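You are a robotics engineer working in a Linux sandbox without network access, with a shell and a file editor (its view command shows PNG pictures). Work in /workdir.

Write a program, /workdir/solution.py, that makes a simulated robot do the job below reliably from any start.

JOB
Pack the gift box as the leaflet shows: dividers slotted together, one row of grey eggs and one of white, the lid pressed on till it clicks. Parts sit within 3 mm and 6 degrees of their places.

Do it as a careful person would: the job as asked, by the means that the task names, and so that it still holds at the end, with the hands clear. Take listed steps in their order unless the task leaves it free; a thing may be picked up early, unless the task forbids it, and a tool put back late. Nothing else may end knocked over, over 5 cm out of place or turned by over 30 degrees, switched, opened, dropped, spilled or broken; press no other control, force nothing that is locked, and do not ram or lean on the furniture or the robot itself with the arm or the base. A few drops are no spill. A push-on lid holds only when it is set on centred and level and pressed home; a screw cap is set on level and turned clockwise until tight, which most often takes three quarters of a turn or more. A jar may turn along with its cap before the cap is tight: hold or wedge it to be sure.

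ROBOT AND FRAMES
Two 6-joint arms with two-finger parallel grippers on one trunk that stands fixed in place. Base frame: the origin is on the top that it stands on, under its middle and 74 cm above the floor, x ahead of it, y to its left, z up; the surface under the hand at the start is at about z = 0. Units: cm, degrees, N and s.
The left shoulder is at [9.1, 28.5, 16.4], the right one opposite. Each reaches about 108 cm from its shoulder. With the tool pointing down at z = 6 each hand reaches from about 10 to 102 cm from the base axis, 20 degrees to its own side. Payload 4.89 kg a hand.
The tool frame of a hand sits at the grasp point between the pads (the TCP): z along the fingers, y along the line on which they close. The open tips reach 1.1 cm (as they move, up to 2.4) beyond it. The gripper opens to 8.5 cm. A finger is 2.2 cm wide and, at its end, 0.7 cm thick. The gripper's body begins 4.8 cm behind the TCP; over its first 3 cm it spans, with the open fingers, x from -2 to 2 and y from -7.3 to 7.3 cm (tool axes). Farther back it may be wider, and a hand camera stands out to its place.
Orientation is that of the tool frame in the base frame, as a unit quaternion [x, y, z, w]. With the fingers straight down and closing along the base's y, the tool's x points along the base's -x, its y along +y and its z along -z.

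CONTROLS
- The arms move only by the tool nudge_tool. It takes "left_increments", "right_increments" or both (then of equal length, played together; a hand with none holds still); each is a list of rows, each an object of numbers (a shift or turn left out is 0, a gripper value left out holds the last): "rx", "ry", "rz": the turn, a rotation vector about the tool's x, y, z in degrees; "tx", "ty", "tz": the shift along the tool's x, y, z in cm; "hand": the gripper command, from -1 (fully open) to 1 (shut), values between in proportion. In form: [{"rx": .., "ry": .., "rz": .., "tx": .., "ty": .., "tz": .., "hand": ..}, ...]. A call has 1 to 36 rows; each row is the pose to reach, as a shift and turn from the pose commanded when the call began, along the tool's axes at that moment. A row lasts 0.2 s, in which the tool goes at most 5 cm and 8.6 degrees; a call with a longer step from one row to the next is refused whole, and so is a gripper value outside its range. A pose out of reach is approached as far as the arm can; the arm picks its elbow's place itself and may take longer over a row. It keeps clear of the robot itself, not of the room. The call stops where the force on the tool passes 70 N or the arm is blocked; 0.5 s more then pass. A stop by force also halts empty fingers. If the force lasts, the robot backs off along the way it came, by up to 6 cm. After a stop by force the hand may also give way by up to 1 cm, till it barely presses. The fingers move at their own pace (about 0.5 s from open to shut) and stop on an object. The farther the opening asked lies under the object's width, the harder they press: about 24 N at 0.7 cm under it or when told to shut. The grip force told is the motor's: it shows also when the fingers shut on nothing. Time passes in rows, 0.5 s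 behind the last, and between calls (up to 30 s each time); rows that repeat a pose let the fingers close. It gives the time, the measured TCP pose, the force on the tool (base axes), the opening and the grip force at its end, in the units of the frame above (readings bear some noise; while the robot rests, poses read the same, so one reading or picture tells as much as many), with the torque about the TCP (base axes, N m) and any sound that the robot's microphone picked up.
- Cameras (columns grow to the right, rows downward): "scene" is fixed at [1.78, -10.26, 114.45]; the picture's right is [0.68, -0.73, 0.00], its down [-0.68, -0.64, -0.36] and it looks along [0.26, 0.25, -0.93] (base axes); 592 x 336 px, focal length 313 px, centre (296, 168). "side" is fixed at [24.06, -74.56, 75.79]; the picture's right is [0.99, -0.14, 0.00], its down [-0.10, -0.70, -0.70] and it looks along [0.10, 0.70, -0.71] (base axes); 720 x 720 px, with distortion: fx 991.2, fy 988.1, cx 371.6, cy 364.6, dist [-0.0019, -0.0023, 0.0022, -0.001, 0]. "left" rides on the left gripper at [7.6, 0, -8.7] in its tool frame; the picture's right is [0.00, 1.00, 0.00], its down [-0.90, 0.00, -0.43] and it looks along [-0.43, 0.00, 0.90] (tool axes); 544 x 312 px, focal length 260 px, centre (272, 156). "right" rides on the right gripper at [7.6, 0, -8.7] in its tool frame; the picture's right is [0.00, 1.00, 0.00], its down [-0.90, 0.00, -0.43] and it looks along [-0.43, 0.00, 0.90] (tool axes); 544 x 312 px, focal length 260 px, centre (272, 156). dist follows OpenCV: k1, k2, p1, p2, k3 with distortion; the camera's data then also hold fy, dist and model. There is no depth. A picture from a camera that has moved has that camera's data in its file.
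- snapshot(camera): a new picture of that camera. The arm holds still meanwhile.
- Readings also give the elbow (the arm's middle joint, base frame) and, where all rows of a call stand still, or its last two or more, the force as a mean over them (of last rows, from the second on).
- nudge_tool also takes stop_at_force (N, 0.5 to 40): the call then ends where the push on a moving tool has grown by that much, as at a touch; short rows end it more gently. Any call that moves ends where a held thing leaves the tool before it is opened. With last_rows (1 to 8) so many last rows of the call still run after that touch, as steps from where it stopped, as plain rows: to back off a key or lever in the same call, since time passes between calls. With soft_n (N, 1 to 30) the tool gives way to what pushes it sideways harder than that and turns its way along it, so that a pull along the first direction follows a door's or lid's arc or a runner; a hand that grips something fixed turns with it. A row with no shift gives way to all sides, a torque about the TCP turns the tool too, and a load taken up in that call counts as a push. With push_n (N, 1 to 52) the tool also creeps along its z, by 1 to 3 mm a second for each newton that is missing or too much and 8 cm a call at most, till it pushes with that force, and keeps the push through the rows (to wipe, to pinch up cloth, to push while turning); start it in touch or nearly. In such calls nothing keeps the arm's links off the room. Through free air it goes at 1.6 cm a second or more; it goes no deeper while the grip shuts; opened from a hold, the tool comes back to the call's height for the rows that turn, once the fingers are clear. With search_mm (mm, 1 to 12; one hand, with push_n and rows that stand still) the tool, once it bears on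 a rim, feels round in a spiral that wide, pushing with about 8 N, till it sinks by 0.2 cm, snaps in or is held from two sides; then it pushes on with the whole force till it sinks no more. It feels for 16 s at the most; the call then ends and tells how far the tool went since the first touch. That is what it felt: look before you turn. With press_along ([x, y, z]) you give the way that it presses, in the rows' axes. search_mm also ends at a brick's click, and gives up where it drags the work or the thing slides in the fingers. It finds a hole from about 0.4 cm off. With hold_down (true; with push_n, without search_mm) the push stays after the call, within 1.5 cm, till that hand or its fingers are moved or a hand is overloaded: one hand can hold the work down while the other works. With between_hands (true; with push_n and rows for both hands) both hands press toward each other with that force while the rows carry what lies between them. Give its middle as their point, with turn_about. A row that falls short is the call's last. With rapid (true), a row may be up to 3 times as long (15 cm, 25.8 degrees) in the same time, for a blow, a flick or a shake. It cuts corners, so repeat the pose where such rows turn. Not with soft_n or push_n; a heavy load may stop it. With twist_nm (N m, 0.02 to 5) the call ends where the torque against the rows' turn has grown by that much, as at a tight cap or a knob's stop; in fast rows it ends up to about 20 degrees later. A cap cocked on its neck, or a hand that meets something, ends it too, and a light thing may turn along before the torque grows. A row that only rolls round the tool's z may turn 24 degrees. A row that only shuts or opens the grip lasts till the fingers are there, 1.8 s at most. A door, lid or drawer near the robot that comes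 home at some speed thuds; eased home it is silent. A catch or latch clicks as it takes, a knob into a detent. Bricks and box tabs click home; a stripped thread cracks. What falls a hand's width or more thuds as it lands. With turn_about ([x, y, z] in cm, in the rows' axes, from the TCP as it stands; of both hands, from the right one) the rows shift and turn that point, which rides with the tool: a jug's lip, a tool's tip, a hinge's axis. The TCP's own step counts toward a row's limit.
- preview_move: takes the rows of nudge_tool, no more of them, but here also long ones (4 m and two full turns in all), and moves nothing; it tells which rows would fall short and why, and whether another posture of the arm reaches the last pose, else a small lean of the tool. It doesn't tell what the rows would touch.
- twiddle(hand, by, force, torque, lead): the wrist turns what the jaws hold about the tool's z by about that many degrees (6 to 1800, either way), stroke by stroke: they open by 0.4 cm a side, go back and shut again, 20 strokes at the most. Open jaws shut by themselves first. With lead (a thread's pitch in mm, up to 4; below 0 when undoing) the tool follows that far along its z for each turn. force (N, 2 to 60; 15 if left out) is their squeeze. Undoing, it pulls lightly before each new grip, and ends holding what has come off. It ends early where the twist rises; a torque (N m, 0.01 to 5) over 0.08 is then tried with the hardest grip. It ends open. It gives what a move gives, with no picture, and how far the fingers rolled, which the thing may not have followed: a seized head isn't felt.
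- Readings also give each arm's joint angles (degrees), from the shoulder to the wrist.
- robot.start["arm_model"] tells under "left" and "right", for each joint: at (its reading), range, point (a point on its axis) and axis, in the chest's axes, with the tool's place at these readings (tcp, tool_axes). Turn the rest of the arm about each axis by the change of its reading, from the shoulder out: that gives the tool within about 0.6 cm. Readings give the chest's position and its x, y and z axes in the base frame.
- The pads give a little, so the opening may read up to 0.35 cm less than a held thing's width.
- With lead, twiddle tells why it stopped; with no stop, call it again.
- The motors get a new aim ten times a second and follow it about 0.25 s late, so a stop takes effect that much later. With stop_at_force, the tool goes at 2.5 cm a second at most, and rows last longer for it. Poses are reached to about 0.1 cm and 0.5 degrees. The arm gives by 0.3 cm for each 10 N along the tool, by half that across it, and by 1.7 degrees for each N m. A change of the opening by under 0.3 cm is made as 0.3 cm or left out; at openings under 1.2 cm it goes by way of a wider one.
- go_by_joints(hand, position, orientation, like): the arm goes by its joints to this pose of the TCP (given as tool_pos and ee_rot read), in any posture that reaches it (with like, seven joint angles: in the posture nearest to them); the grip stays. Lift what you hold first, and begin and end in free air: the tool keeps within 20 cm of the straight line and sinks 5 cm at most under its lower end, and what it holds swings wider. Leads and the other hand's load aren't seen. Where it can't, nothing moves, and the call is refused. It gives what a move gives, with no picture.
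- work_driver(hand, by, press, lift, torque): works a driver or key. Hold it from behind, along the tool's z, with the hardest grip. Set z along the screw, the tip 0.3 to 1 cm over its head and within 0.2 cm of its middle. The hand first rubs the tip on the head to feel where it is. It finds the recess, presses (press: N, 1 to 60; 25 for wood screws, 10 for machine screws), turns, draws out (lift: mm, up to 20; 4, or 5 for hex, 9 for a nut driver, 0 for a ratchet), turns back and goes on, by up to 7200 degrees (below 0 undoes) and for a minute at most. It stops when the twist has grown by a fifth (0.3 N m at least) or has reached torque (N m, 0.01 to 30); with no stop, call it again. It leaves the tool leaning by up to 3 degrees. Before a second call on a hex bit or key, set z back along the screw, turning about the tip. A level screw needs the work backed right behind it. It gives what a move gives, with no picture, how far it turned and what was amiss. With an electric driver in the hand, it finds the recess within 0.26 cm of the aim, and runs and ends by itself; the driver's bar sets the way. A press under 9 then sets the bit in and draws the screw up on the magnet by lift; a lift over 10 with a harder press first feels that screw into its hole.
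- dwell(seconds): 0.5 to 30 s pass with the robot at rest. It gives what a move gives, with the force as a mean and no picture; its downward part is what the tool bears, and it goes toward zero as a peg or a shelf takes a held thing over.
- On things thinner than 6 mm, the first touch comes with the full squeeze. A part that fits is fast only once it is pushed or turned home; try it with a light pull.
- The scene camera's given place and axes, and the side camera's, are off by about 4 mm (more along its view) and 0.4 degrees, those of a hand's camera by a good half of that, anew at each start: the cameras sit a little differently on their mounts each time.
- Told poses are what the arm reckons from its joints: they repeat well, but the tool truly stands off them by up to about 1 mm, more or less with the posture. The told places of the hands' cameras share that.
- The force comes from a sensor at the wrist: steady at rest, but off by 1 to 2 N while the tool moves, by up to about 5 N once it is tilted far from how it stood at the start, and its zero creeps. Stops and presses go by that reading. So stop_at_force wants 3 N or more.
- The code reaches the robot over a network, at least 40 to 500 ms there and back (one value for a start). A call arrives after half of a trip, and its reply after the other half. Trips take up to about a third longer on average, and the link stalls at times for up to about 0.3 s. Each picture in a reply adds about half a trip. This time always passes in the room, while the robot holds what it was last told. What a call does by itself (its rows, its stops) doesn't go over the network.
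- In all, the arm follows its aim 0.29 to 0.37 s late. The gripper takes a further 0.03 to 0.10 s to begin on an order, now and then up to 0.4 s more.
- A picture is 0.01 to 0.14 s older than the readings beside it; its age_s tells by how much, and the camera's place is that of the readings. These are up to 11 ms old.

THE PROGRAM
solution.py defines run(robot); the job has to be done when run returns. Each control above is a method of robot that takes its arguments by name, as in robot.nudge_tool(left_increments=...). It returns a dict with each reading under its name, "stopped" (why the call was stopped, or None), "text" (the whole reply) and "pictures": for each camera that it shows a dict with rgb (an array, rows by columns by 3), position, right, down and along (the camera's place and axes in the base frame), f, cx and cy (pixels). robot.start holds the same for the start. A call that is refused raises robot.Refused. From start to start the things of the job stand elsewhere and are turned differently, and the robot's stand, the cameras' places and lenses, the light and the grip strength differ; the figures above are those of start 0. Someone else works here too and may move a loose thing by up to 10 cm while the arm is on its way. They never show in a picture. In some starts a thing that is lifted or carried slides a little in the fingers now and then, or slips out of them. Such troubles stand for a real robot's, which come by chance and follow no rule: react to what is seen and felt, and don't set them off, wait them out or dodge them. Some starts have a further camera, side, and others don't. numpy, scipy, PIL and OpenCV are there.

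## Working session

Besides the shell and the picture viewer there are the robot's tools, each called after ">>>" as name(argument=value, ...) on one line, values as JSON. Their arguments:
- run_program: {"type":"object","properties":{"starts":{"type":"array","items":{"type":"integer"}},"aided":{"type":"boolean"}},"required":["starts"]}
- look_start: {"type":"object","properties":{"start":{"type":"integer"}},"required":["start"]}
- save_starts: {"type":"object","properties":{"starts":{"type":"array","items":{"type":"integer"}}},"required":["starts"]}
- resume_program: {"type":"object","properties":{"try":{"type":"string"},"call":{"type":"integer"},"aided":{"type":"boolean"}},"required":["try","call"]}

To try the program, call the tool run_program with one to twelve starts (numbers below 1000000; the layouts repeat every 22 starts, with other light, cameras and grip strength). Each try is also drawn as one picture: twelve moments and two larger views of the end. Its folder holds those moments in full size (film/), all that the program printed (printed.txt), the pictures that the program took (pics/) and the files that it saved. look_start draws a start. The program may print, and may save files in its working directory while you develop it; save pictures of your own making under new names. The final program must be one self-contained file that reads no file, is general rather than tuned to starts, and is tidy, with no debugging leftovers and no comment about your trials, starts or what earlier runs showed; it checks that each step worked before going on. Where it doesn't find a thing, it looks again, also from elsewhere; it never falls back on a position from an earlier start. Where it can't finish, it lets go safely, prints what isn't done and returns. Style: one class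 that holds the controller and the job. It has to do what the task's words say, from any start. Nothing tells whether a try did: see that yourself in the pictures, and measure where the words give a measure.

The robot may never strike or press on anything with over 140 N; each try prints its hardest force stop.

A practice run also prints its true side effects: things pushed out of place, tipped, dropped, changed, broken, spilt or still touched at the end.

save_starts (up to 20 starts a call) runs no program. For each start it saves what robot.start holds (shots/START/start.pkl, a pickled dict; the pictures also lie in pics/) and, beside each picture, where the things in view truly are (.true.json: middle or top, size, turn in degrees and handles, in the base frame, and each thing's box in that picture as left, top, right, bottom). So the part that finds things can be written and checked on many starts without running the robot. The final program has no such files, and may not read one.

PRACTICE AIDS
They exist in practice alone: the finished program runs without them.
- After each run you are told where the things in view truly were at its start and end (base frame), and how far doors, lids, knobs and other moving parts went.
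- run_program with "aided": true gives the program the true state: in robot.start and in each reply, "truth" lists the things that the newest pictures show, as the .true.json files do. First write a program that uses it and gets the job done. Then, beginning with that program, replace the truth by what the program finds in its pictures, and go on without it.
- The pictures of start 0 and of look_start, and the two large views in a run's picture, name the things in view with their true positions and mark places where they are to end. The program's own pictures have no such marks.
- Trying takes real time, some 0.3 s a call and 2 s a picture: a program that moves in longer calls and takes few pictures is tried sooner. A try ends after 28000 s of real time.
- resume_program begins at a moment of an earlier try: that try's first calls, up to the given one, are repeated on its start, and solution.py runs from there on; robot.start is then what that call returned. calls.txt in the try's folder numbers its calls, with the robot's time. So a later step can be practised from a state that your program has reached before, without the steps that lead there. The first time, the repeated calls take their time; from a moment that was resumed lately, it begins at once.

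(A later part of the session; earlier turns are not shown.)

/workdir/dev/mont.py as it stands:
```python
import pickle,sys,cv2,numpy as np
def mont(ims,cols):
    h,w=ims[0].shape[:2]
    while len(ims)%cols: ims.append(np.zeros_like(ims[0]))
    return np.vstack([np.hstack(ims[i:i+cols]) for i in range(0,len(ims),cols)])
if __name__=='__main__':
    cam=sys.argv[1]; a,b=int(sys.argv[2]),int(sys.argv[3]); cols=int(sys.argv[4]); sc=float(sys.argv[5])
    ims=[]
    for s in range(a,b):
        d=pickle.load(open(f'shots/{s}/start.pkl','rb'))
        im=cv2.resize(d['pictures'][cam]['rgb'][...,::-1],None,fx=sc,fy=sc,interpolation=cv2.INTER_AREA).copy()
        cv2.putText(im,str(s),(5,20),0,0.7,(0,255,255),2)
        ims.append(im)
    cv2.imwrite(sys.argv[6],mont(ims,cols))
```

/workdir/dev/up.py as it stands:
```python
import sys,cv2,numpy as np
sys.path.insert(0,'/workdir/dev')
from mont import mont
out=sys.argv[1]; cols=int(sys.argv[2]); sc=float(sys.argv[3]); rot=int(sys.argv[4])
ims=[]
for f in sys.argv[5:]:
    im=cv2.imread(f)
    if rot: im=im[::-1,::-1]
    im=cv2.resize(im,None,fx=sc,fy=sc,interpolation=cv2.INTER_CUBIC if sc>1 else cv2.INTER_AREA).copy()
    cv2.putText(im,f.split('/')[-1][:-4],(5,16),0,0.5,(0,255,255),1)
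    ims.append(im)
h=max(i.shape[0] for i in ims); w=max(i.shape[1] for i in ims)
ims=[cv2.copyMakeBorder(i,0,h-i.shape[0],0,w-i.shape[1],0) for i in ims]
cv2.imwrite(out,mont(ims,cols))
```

View /workdir/dev/m1.png

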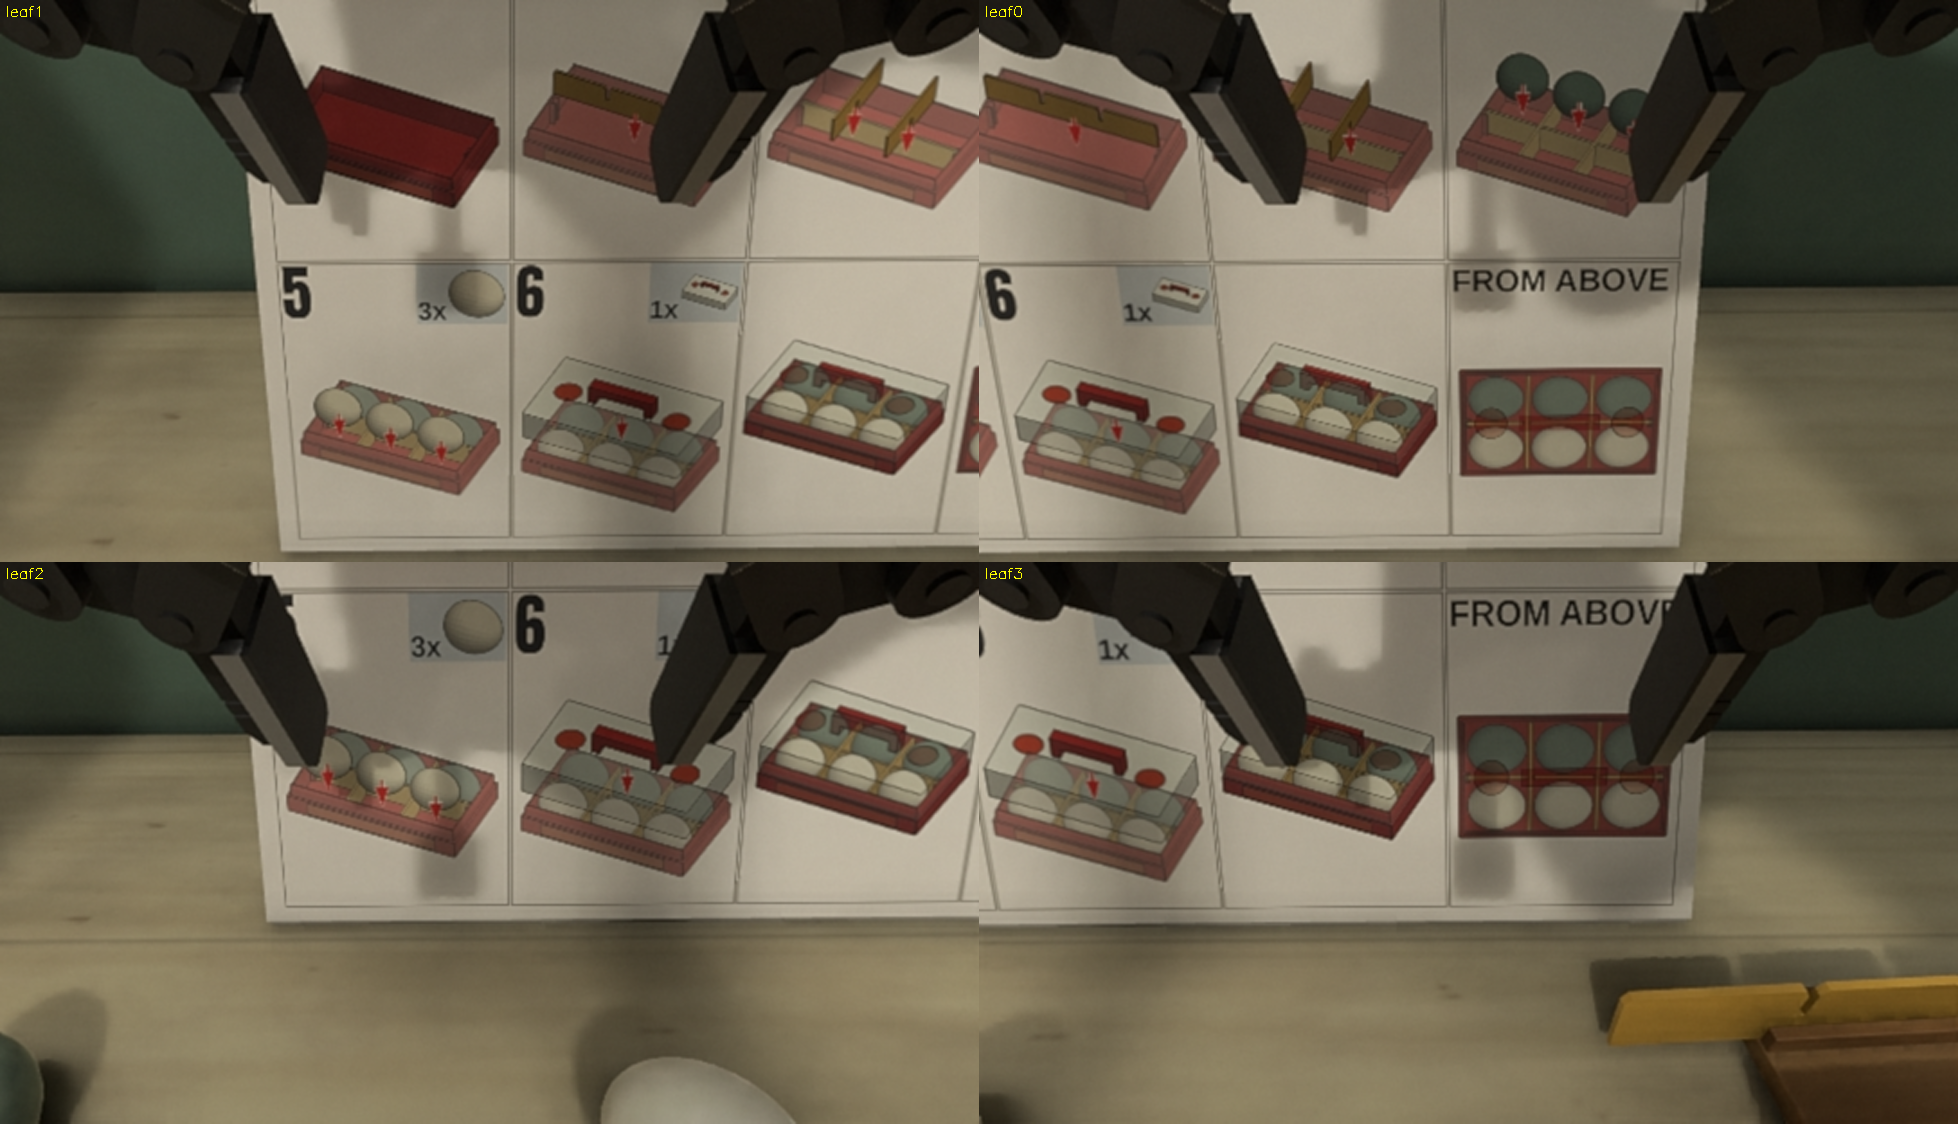

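View /workdir/dev/m2.png

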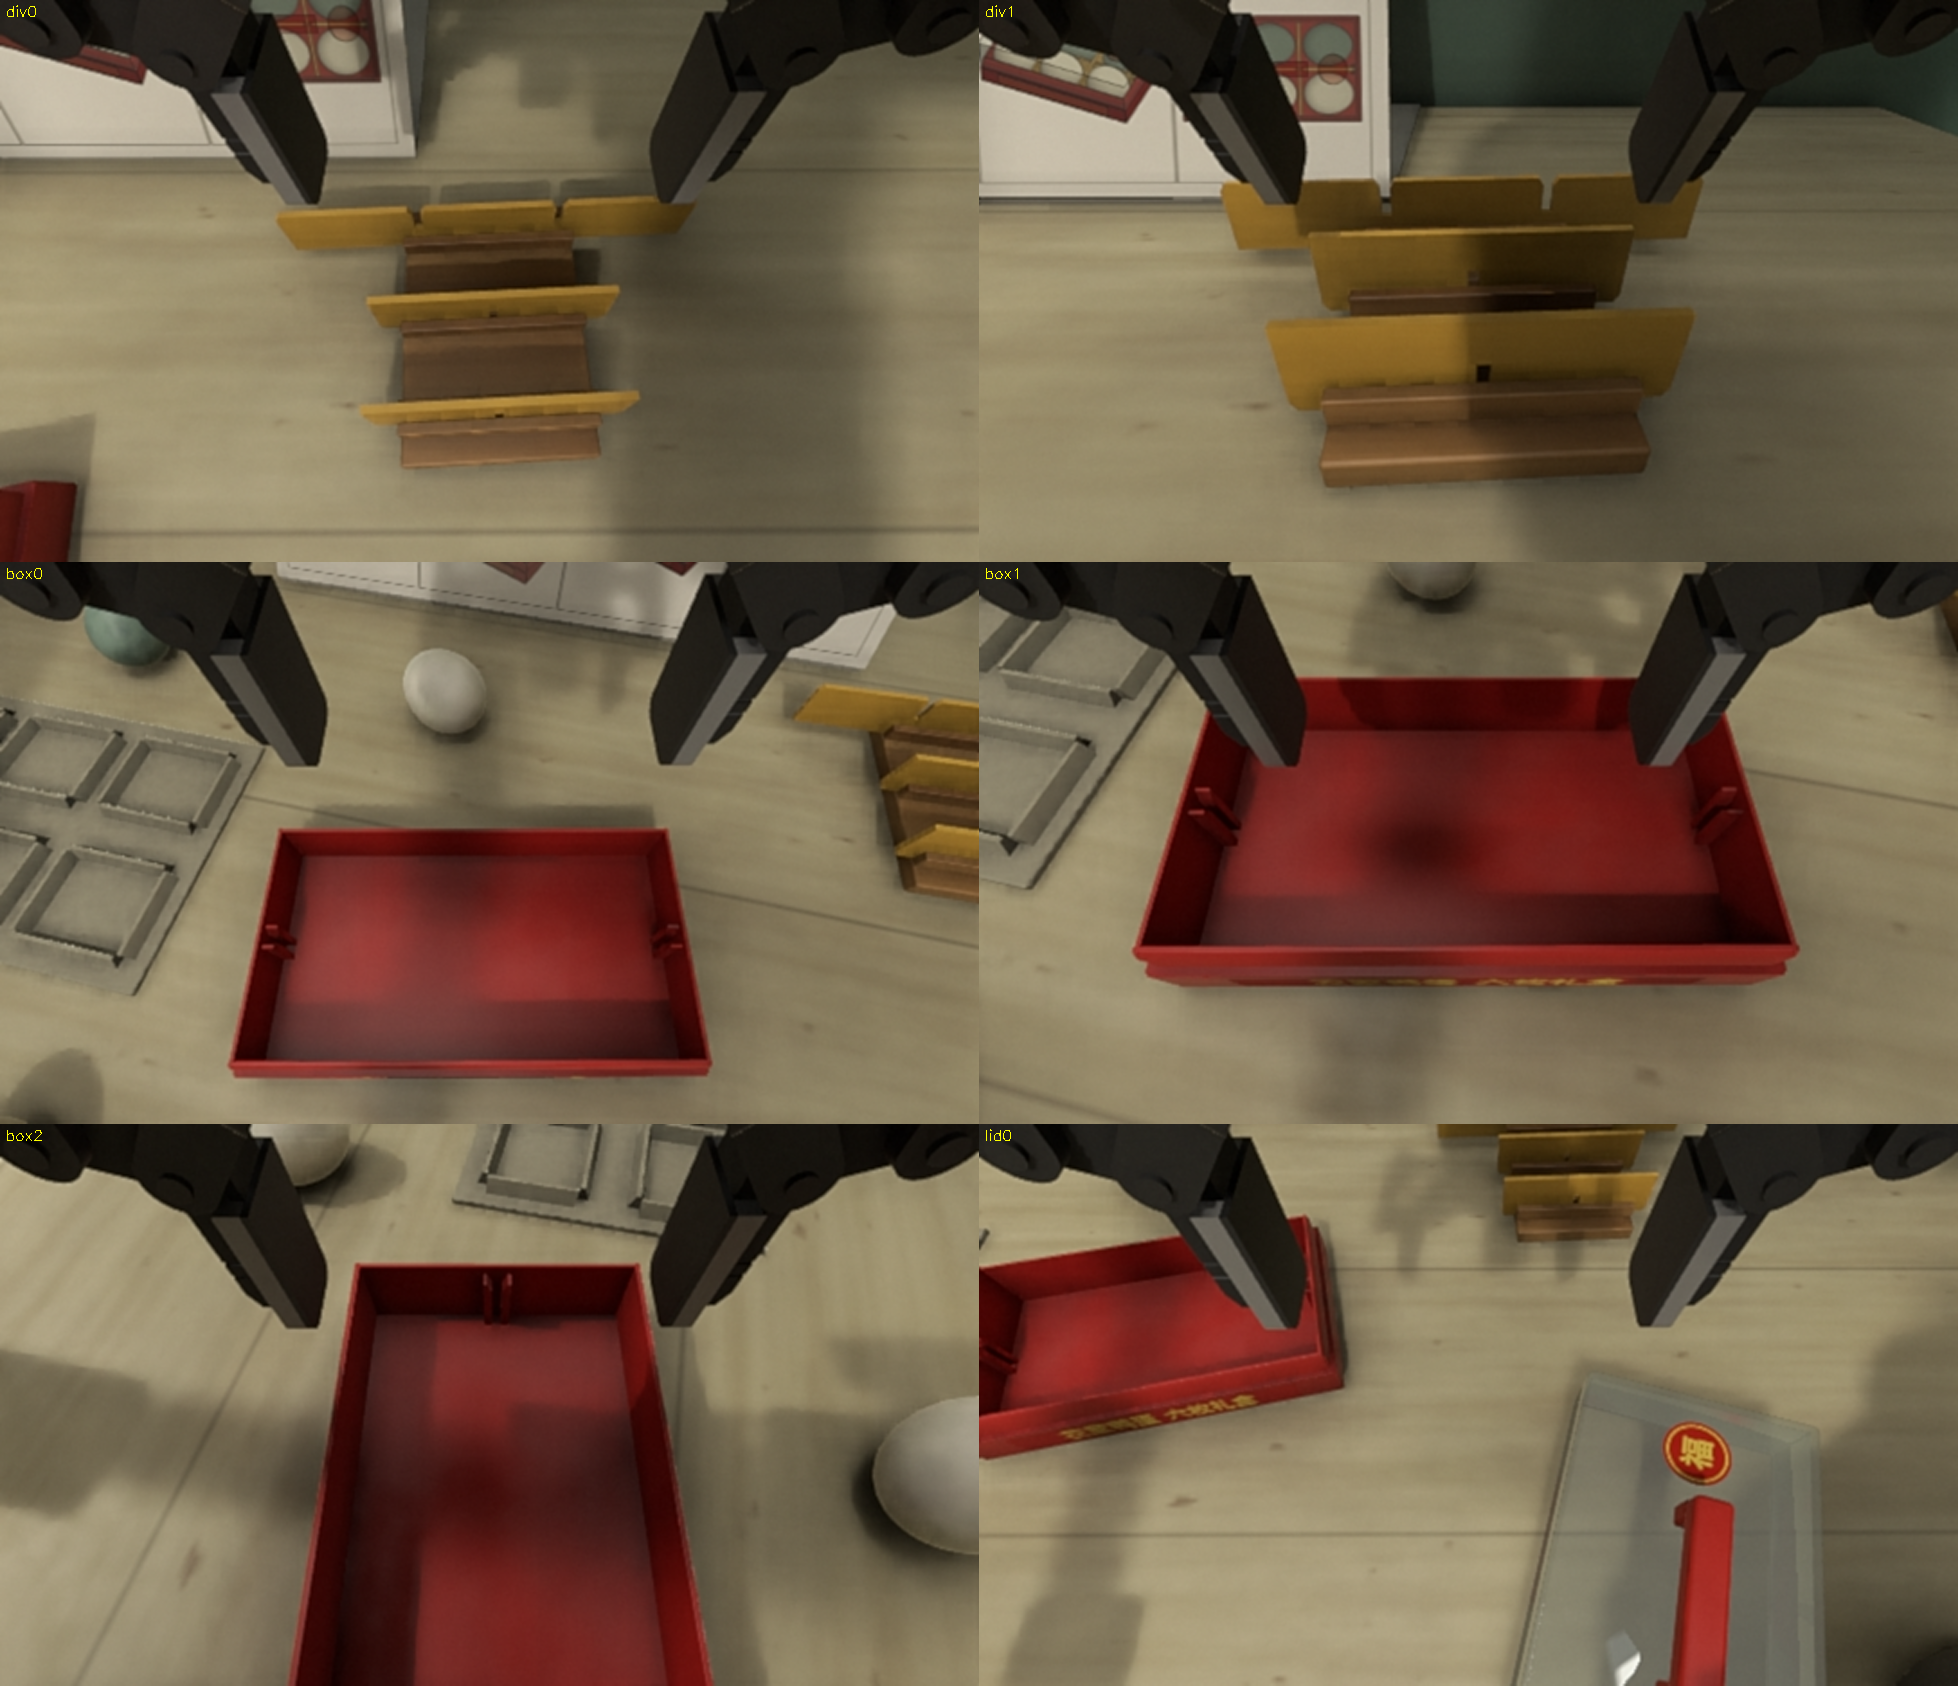

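View /workdir/runs/003_start0/film.png

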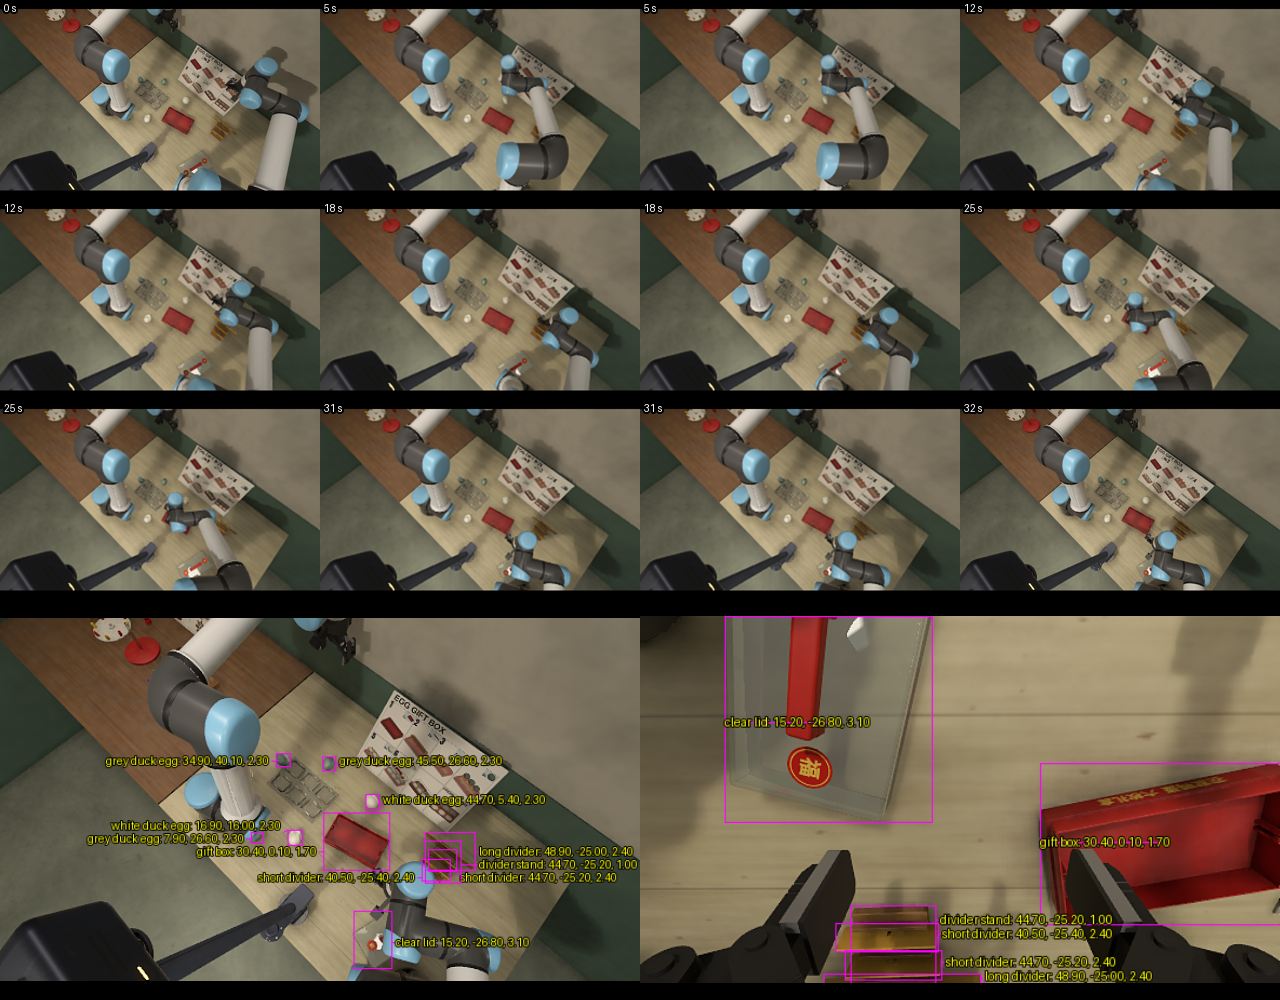

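```bash
cd /workdir; cat > dev/truth.py <<'E'
import json,glob
def truth(s):
    th={}
    for f in glob.glob(f'/workdir/shots/{s}/pics/*.true.json'):
        for t in json.load(open(f))['things']:
            th[(t['name'],tuple(t['centre']))]=t
    return [th[k] for k in sorted(th)]
E
cd dev; python3 -c "
from truth import truth
for s in (0,22,1,23,7,29):
    print(s,[(t['name'][:7],t['centre'][:2],t['yaw']) for t in truth(s)])
names=set()
for s in range(40):
    for t in truth(s):
        if t['name'] not in names: names.add(t['name']); print(s,t)
"
```

```text
0 [('clear l', [15.2, -26.8], 163.0), ('divider', [44.7, -25.2], -87.0), ('gift bo', [30.4, 0.1], 103.0), ('grey du', [7.9, 26.6], 161.0), ('grey du', [34.9, 40.1], -92.0), ('grey du', [45.5, 26.6], 21.0), ('leaflet', [64.1, 0.0], -90.0), ('long di', [48.9, -25.0], -87.0), ('short d', [40.5, -25.4], -87.0), ('short d', [44.7, -25.2], -87.0), ('white d', [16.9, 16.0], 25.0), ('white d', [21.4, 45.3], -128.0), ('white d', [44.7, 5.4], 56.0)]
22 [('clear l', [15.2, -26.8], 163.0), ('divider', [44.7, -25.2], -87.0), ('egg fla', [32.2, 27.0], -90.0), ('gift bo', [30.4, 0.1], 103.0), ('grey du', [7.9, 26.6], 161.0), ('grey du', [34.9, 40.1], -92.0), ('grey du', [45.5, 26.6], 21.0), ('leaflet', [64.1, 0.0], -90.0), ('long di', [48.9, -25.0], -87.0), ('short d', [40.5, -25.4], -87.0), ('short d', [44.7, -25.2], -87.0), ('white d', [16.9, 16.0], 25.0), ('white d', [21.4, 45.3], -128.0), ('white d', [44.7, 5.4], 56.0)]
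1 [('clear l', [16.4, -24.7], -29.0), ('divider', [40.1, -29.5], -90.0), ('egg fla', [27.2, 22.0], -90.0), ('gift bo', [28.3, -1.4], 2.0), ('grey du', [10.6, -7.8], -10.0), ('grey du', [27.0, 39.6], 31.0), ('grey du', [39.9, 25.4], 89.0), ('leaflet', [58.6, -2.6], -89.0), ('long di', [44.3, -29.5], -90.0), ('short d', [35.9, -29.5], -90.0), ('short d', [40.1, -29.5], -90.0), ('white d', [36.0, -14.0], -46.0), ('white d', [43.3, 21.6], -57.0), ('white d', [44.0, 34.5], 26.0)]
23 [('clear l', [16.4, -24.7], -29.0), ('divider', [40.1, -29.5], -90.0), ('egg fla', [27.2, 22.0], -90.0), ('gift bo', [28.3, -1.4], 2.0), ('grey du', [10.6, -7.8], -10.0), ('grey du', [27.0, 39.6], 31.0), ('grey du', [39.9, 25.4], 89.0), ('leaflet', [58.6, -2.7], -89.0), ('long di', [44.3, -29.5], -90.0), ('short d', [35.9, -29.5], -90.0), ('short d', [40.1, -29.5], -90.0), ('white d', [36.0, -14.1], -46.0), ('white d', [43.3, 21.6], -57.0), ('white d', [44.0, 34.5], 26.0)]
7 [('clear l', [7.3, -18.1], 163.0), ('divider', [36.1, -24.0], -77.0), ('egg fla', [22.2, 27.0], -90.0), ('gift bo', [24.4, -1.5], 0.0), ('grey du', [5.0, 9.4], 174.0), ('grey du', [5.2, 17.8], -167.0), ('grey du', [22.0, 10.4], -169.0), ('leaflet', [54.5, 1.0], -90.0), ('long di', [40.1, -23.1], -77.0), ('short d', [32.0, -24.9], -77.0), ('short d', [36.1, -24.0], -77.0), ('white d', [-4.6, 20.3], -81.0), ('white d', [36.8, 19.8], -60.0), ('white d', [40.2, 5.7], -169.0)]
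29 [('clear l', [7.3, -18.1], 163.0), ('divider', [36.1, -24.0], -77.0), ('egg fla', [22.2, 27.0], -90.0), ('gift bo', [24.4, -1.5], 0.0), ('grey du', [5.0, 9.4], 174.0), ('grey du', [5.2, 17.8], -167.0), ('grey du', [22.0, 10.4], -169.0), ('leaflet', [54.5, 1.0], -90.0), ('long di', [40.2, -23.1], -77.0), ('short d', [32.0, -24.9], -77.0), ('short d', [36.1, -24.0], -77.0), ('white d', [-4.6, 20.3], -81.0), ('white d', [36.8, 19.8], -60.0), ('white d', [40.2, 5.7], -169.0)]
0 {'name': 'clear lid', 'centre': [15.2, -26.8, 3.1], 'size': [19.8, 11.3, 6.2], 'yaw': 163.0, 'tilt': 0, 'foot_top_z': [0.0, 6.2]}
0 {'name': 'divider stand', 'centre': [44.7, -25.2, 1.0], 'size': [8.0, 12.0, 1.9], 'yaw': -87.0, 'tilt': 0, 'foot_top_z': [0.0, 1.9]}
0 {'name': 'gift box', 'centre': [30.4, 0.1, 1.7], 'size': [19.8, 11.3, 3.4], 'yaw': 103.0, 'tilt': 0, 'foot_top_z': [0.0, 3.4]}
0 {'name': 'grey duck egg', 'centre': [7.9, 26.6, 2.3], 'size': [5.5, 4.5, 4.5], 'yaw': 161.0, 'tilt': 0, 'foot_top_z': [0.0, 4.5]}
0 {'name': 'leaflet', 'centre': [64.1, 0.0, 13.3], 'size': [42.0, 19.3, 26.5], 'yaw': -90.0, 'tilt': 0, 'foot_top_z': [0.0, 26.5], 'box': [0, 27, 157, 242]}
0 {'name': 'long divider', 'centre': [48.9, -25.0, 2.4], 'size': [18.5, 0.3, 2.8], 'yaw': -87.0, 'tilt': 0, 'foot_top_z': [1.0, 3.8]}
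0 {'name': 'short divider', 'centre': [40.5, -25.4, 2.4], 'size': [10.0, 0.3, 2.8], 'yaw': -87.0, 'tilt': 0, 'foot_top_z': [1.0, 3.8]}
0 {'name': 'white duck egg', 'centre': [16.9, 16.0, 2.3], 'size': [5.5, 4.5, 4.5], 'yaw': 25.0, 'tilt': 0, 'foot_top_z': [0.0, 4.5]}
1 {'name': 'egg flat', 'centre': [27.2, 22.0, 0.6], 'size': [23.0, 15.0, 1.1], 'yaw': -90.0, 'tilt': 0, 'foot_top_z': [0.0, 1.1]}
18 {'name': 'purple lollipop', 'centre': [39.4, 85.9, 5.1], 'size': [2.7, 2.7, 9.0], 'yaw': -90.0, 'tilt': 2, 'foot_top_z': [0.5, 9.7]}
```

```bash
cd /workdir; cat > dev/ex.py <<'E'
import numpy as np, pickle, cv2
from scipy.spatial.transform import Rotation as Rot

def down(yaw, pitch=0, roll=0):
    return Rot.from_euler('z', yaw, degrees=True) * Rot.from_euler('y', -pitch, degrees=True) * Rot.from_euler('x', roll, degrees=True) * Rot.from_quat([0, 1, 0, 0])

class J:
    def __init__(s, robot):
        s.r = robot; s.last = robot.start
        s.pose = {h: (np.array(robot.start[h+'_tool_pos']), Rot.from_quat(robot.start[h+'_ee_rot'])) for h in ('left','right')}
    def rows(s, h, p, R, step=4.5, hand=None):
        p0, R0 = s.pose[h]
        p = np.array(p, float)
        d = R0.inv().apply(p - p0); w = (R0.inv()*R).as_rotvec(degrees=True)
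        n = max(1, int(np.ceil(max(np.linalg.norm(d)/step, np.linalg.norm(w)/8))))
        rows = [dict(zip(('tx','ty','tz','rx','ry','rz'), map(float, np.r_[d, w]*(i+1)/n))) for i in range(n)]
        if hand is not None:
            for r in rows: r['hand']=hand
        return rows
    def move(s, h, p, R, step=4.5, hand=None, **kw):
        s.last = s.r.nudge_tool(**{h+'_increments': s.rows(h,p,R,step,hand)}, **kw)
        s.pose[h] = (np.array(p,float), R)
        if s.last['stopped'] or np.linalg.norm(np.array(s.last[h+'_tool_pos'])-p)>0.5:
            s.pose[h] = (np.array(s.last[h+'_tool_pos']), Rot.from_quat(s.last[h+'_ee_rot']))
            print(s.last['text'])
        print(h, np.round(p,2), s.last[h+'_tool_pos'], s.last['stopped'], 'F',s.last[h+'_force'],'T',s.last[h+'_torque'],'open',s.last[h+'_opening'],s.last[h+'_grasp_force'], s.last['time'], {k:v for k,v in s.last.items() if 'sound' in k})
        return s.last
    def grip(s,h,v,n=1):
        s.last = s.r.nudge_tool(**{h+'_increments': [{'hand':v}]*n})
        print(h,'grip',v,'F',s.last[h+'_force'],'open',s.last[h+'_opening'],s.last[h+'_grasp_force'], s.last['time'], {k:v for k,v in s.last.items() if 'sound' in k})
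    def preview(s,h,p,R):
        r = s.r.preview_move(**{h+'_increments': s.rows(h,p,R)})
        print('PREVIEW',h,p, {k:v for k,v in r.items() if k not in('truth',)})
    def snap(s, h, name):
        r = s.r.snapshot(camera=h)
        d = dict(r['pictures'][h]); d['state']={k:v for k,v in s.last.items() if k!='pictures'}; d['truth']=r.get('truth')
        pickle.dump(d, open(name+'.pkl','wb'))
        cv2.imwrite(name+'.png', r['pictures'][h]['rgb'][...,::-1])
        return r
    def view(s,h,target,yaw,pitch,dist,name,safe=None):
        R=down(yaw,pitch)
        al=R.apply([-0.43,0,0.903]); cam=np.array(target)-dist*al
        p=cam-R.apply([7.6,0,-8.7])
        s.move(h,p,R); s.snap(h,name)
    def T(s,name,r=None):
        return [t for t in (r or s.r.start)['truth'] if t['name']==name]
E
cat > solution.py <<'E'
import sys; sys.path.insert(0,'/workdir/dev')
from ex import *
def run(robot):
    j = J(robot)
    b=j.T('gift box')[0]; c=np.array(b['centre']); y0=b['yaw']-90
    h='right'
    j.move(h,[45,-10,25],down(0))
    k=0
    for yaw,pitch,dist in [(0,0,30),(0,0,20),(0,25,22),(45,10,22),(90,0,22),(90,20,24),(135,0,24),(90,-20,22),(0,-25,22),(-45,0,24),(-90,0,22),(-90,20,24),(-135,0,24),(-90,-10,30),(0,0,40)]:
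        j.view(h,c,y0+yaw,pitch,dist,f'box{k:02d}'); k+=1
    # rib close-ups
    u=np.array([np.cos(np.radians(b['yaw'])),np.sin(np.radians(b['yaw'])),0])
    j.view(h,c+u*7.5,b['yaw'],0,16.5,'rib0')
    j.view(h,c+u*7.5,y0,0,16.5,'rib1')
    j.view(h,c+u*7.5,y0+45,0,16.5,'rib2')
    j.move(h,[40,-10,20],down(0))
    s=j.T('divider stand')[0]; c=np.array(s['centre'])+[0,0,1.5]; y0=s['yaw']+90
    k=0
    for yaw,pitch,dist in [(0,0,22),(0,30,20),(0,45,22),(45,0,20),(90,0,18),(90,0,24),(135,0,20),(150,20,20),(90,0,24),(0,0,24),(-45,10,20),(-90,0,18),(-90,0,24),(0,0,30)]:
        j.view(h,c,y0+yaw,pitch,dist,f'div{k:02d}'); k+=1
    s=j.T('clear lid')[0]; c=np.array(s['centre'])+[0,0,1]; y0=s['yaw']
    k=0
    for yaw,pitch,dist in [(0,0,24),(45,0,24),(90,0,22),(90,30,24),(135,0,24),(90,0,30),(0,0,30),(-45,0,24),(-90,0,22),(-90,30,24),(-90,0,30),(0,0,30)]:
        j.view(h,c,y0+yaw,pitch,dist,f'lid{k:02d}'); k+=1
    j.move(h,[30,-10,20],down(0))
    j.preview(h,[10,0,10],down(0))
    j.preview(h,[3,0,10],down(0))
    j.preview(h,[-3,0,10],down(0))
    j.preview(h,[8,26,10],down(0))
    j.preview(h,[20,-38,10],down(0))
    j.snap('scene','scene'); j.snap('side','side')
E
```

```text
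(no output)
```

>>> run_program(starts=[2], aided=true)

```text
start 2: the program ran to its end; ended at 95 s after 98 calls; force stops 0; side effects: none; picture: runs/004_start2/film.png
truly, at the start (base frame, cm): gift box middle [39.0, -0.1, 1.7], turned 87.0 degrees; long divider middle [50.4, -20.6, 2.4], turned -101.0 degrees; short divider middle [42.1, -19.0, 2.4], turned -101.0 degrees; short divider middle [46.2, -19.8, 2.4], turned -101.0 degrees; grey duck egg middle [28.0, 28.0, 2.7], turned 28.0 degrees; grey duck egg middle [50.1, 33.3, 2.3], turned -168.0 degrees; grey duck egg middle [48.8, 21.1, 2.3], turned 85.0 degrees; white duck egg middle [25.9, 2.3, 2.3], turned -21.0 degrees; white duck egg middle [34.3, 44.3, 2.3], turned 149.0 degrees; white duck egg middle [18.8, 10.7, 2.3], turned -26.0 degrees; clear lid middle [20.9, -23.4, 3.1], turned 30.0 degrees; leaflet middle [64.4, 5.3, 13.3], turned -90.0 degrees; divider stand middle [46.2, -19.8, 1.0], turned -101.0 degrees; egg flat middle [32.2, 27.0, 0.6], turned -90.0 degrees
truly, at the end (base frame, cm): gift box middle [39.0, -0.1, 1.7], turned 87.0 degrees; long divider middle [50.4, -20.6, 2.4], turned -101.0 degrees; short divider middle [42.1, -19.0, 2.4], turned -101.0 degrees; short divider middle [46.2, -19.8, 2.4], turned -101.0 degrees; grey duck egg middle [28.0, 28.0, 2.7], turned 28.0 degrees; grey duck egg middle [50.1, 33.3, 2.3], turned -168.0 degrees; grey duck egg middle [48.8, 21.1, 2.3], turned 85.0 degrees; white duck egg middle [25.9, 2.3, 2.3], turned -21.0 degrees; white duck egg middle [34.3, 44.3, 2.3], turned 149.0 degrees; white duck egg middle [18.8, 10.7, 2.3], turned -26.0 degrees; clear lid middle [20.9, -23.4, 3.1], turned 30.0 degrees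; divider stand middle [46.2, -19.8, 1.0], turned -101.0 degrees; leaflet middle [64.4, 5.3, 13.3], turned -90.0 degrees; egg flat middle [32.2, 27.0, 0.6], turned -90.0 degrees
4, -0.5, -1.6] T [-0.02, -0.1, 0.05] open 8.52 0.0 87.8 {}
right [ 18.25 -18.81  22.49] [18.26, -18.78, 22.55] None F [-0.2, 0.8, -0.9] T [-0.13, -0.03, -0.02] open 8.52 0.0 89.4 {}
right [ 16.31 -26.05  22.49] [16.32, -26.06, 22.52] None F [-0.5, 0.0, -0.9] T [0.01, -0.06, -0.01] open 8.52 0.0 92.5 {}
right [ 30 -10  20] [30.09, -9.98, 20.0] None F [0.1, 1.2, -0.3] T [-0.15, 0.0, -0.01] open 8.52 0.0 94.4 {}
PREVIEW right [10, 0, 10] {'stopped': None, 'text': 'every row is in reach', 'every row is in reach': '', 'pictures': {}}
PREVIEW right [3, 0, 10] {'stopped': None, 'text': "right hand would fall short: row 6, 7 (row 6: the arm would meet the robot's body; short by 1.8 cm and 0.0 degrees; no clear posture reaches the last pose from here; it does with the tool turned by [-30.0, 0.0, 0.0] degrees about the base axes)", 'right hand would fall short': "row 6, 7 (row 6: the arm would meet the robot's body; short by 1.8 cm and 0.0 degrees; no clear posture reaches the last pose from here; it does with the tool turned by [-30.0, 0.0, 0.0] degrees about the base axes)", 'pictures': {}}
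PREVIEW right [-3, 0, 10] {'stopped': None, 'text': "right hand would fall short: row 6, 7, 8 (row 6: the arm would meet the robot's body; short by 2.1 cm and 0.0 degrees; no clear posture reaches the last pose from here)", 'right hand would fall short': "row 6, 7, 8 (row 6: the arm would meet the robot's body; short by 2.1 cm and 0.0 degrees; no clear posture reaches the last pose from here)", 'pictures': {}}
PREVIEW right [8, 26, 10] {'stopped': None, 'text': 'right hand would fall short: row 7, 8, 9, 10 (row 7: the arm would meet the other arm; short by 1.5 cm and 0.0 degrees; no clear posture reaches the last pose from here)', 'right hand would fall short': 'row 7, 8, 9, 10 (row 7: the arm would meet the other arm; short by 1.5 cm and 0.0 degrees; no clear posture reaches the last pose from here)', 'pictures': {}}
PREVIEW right [20, -38, 10] {'stopped': None, 'text': "right hand would fall short: row 6, 7 (row 6: the arm would meet the robot's body; short by 4.6 cm and 0.0 degrees; no clear posture reaches the last pose from here; it does with the tool turned by [-21.0, 21.0, 0.0] degrees about the base axes)", 'right hand would fall short': "row 6, 7 (row 6: the arm would meet the robot's body; short by 4.6 cm and 0.0 degrees; no clear posture reaches the last pose from here; it does with the tool turned by [-21.0, 21.0, 0.0] degrees about the base axes)", 'pictures': {}}
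```

```bash
cd /workdir/runs/004_start2; grep -n -i "short\|stopped" printed.txt | cut -c1-200| head; python3 ../../dev/up.py ../../dev/m1.png 2 1.8 1 rib0.png rib1.png rib2.png box02.png div02.png div04.png;  python3 ../../dev/up.py ../../dev/m2.png 2 1.8 1 lid00.png lid02.png lid03.png lid04.png lid06.png lid09.png
```

```text
55:right hand out of reach, approached as far as the arm can: row 2 (row 2: the arm would meet the robot's body; short by 0.7 cm and 3.0 degrees)
69:PREVIEW right [10, 0, 10] {'stopped': None, 'text': 'every row is in reach', 'every row is in reach': '', 'pictures': {}}
70:PREVIEW right [3, 0, 10] {'stopped': None, 'text': "right hand would fall short: row 6, 7 (row 6: the arm would meet the robot's body; short by 1.8 cm and 0.0 degrees; no clear posture reaches the 
71:PREVIEW right [-3, 0, 10] {'stopped': None, 'text': "right hand would fall short: row 6, 7, 8 (row 6: the arm would meet the robot's body; short by 2.1 cm and 0.0 degrees; no clear posture reaches 
72:PREVIEW right [8, 26, 10] {'stopped': None, 'text': 'right hand would fall short: row 7, 8, 9, 10 (row 7: the arm would meet the other arm; short by 1.5 cm and 0.0 degrees; no clear posture reaches
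73:PREVIEW right [20, -38, 10] {'stopped': None, 'text': "right hand would fall short: row 6, 7 (row 6: the arm would meet the robot's body; short by 4.6 cm and 0.0 degrees; no clear posture reaches t
```

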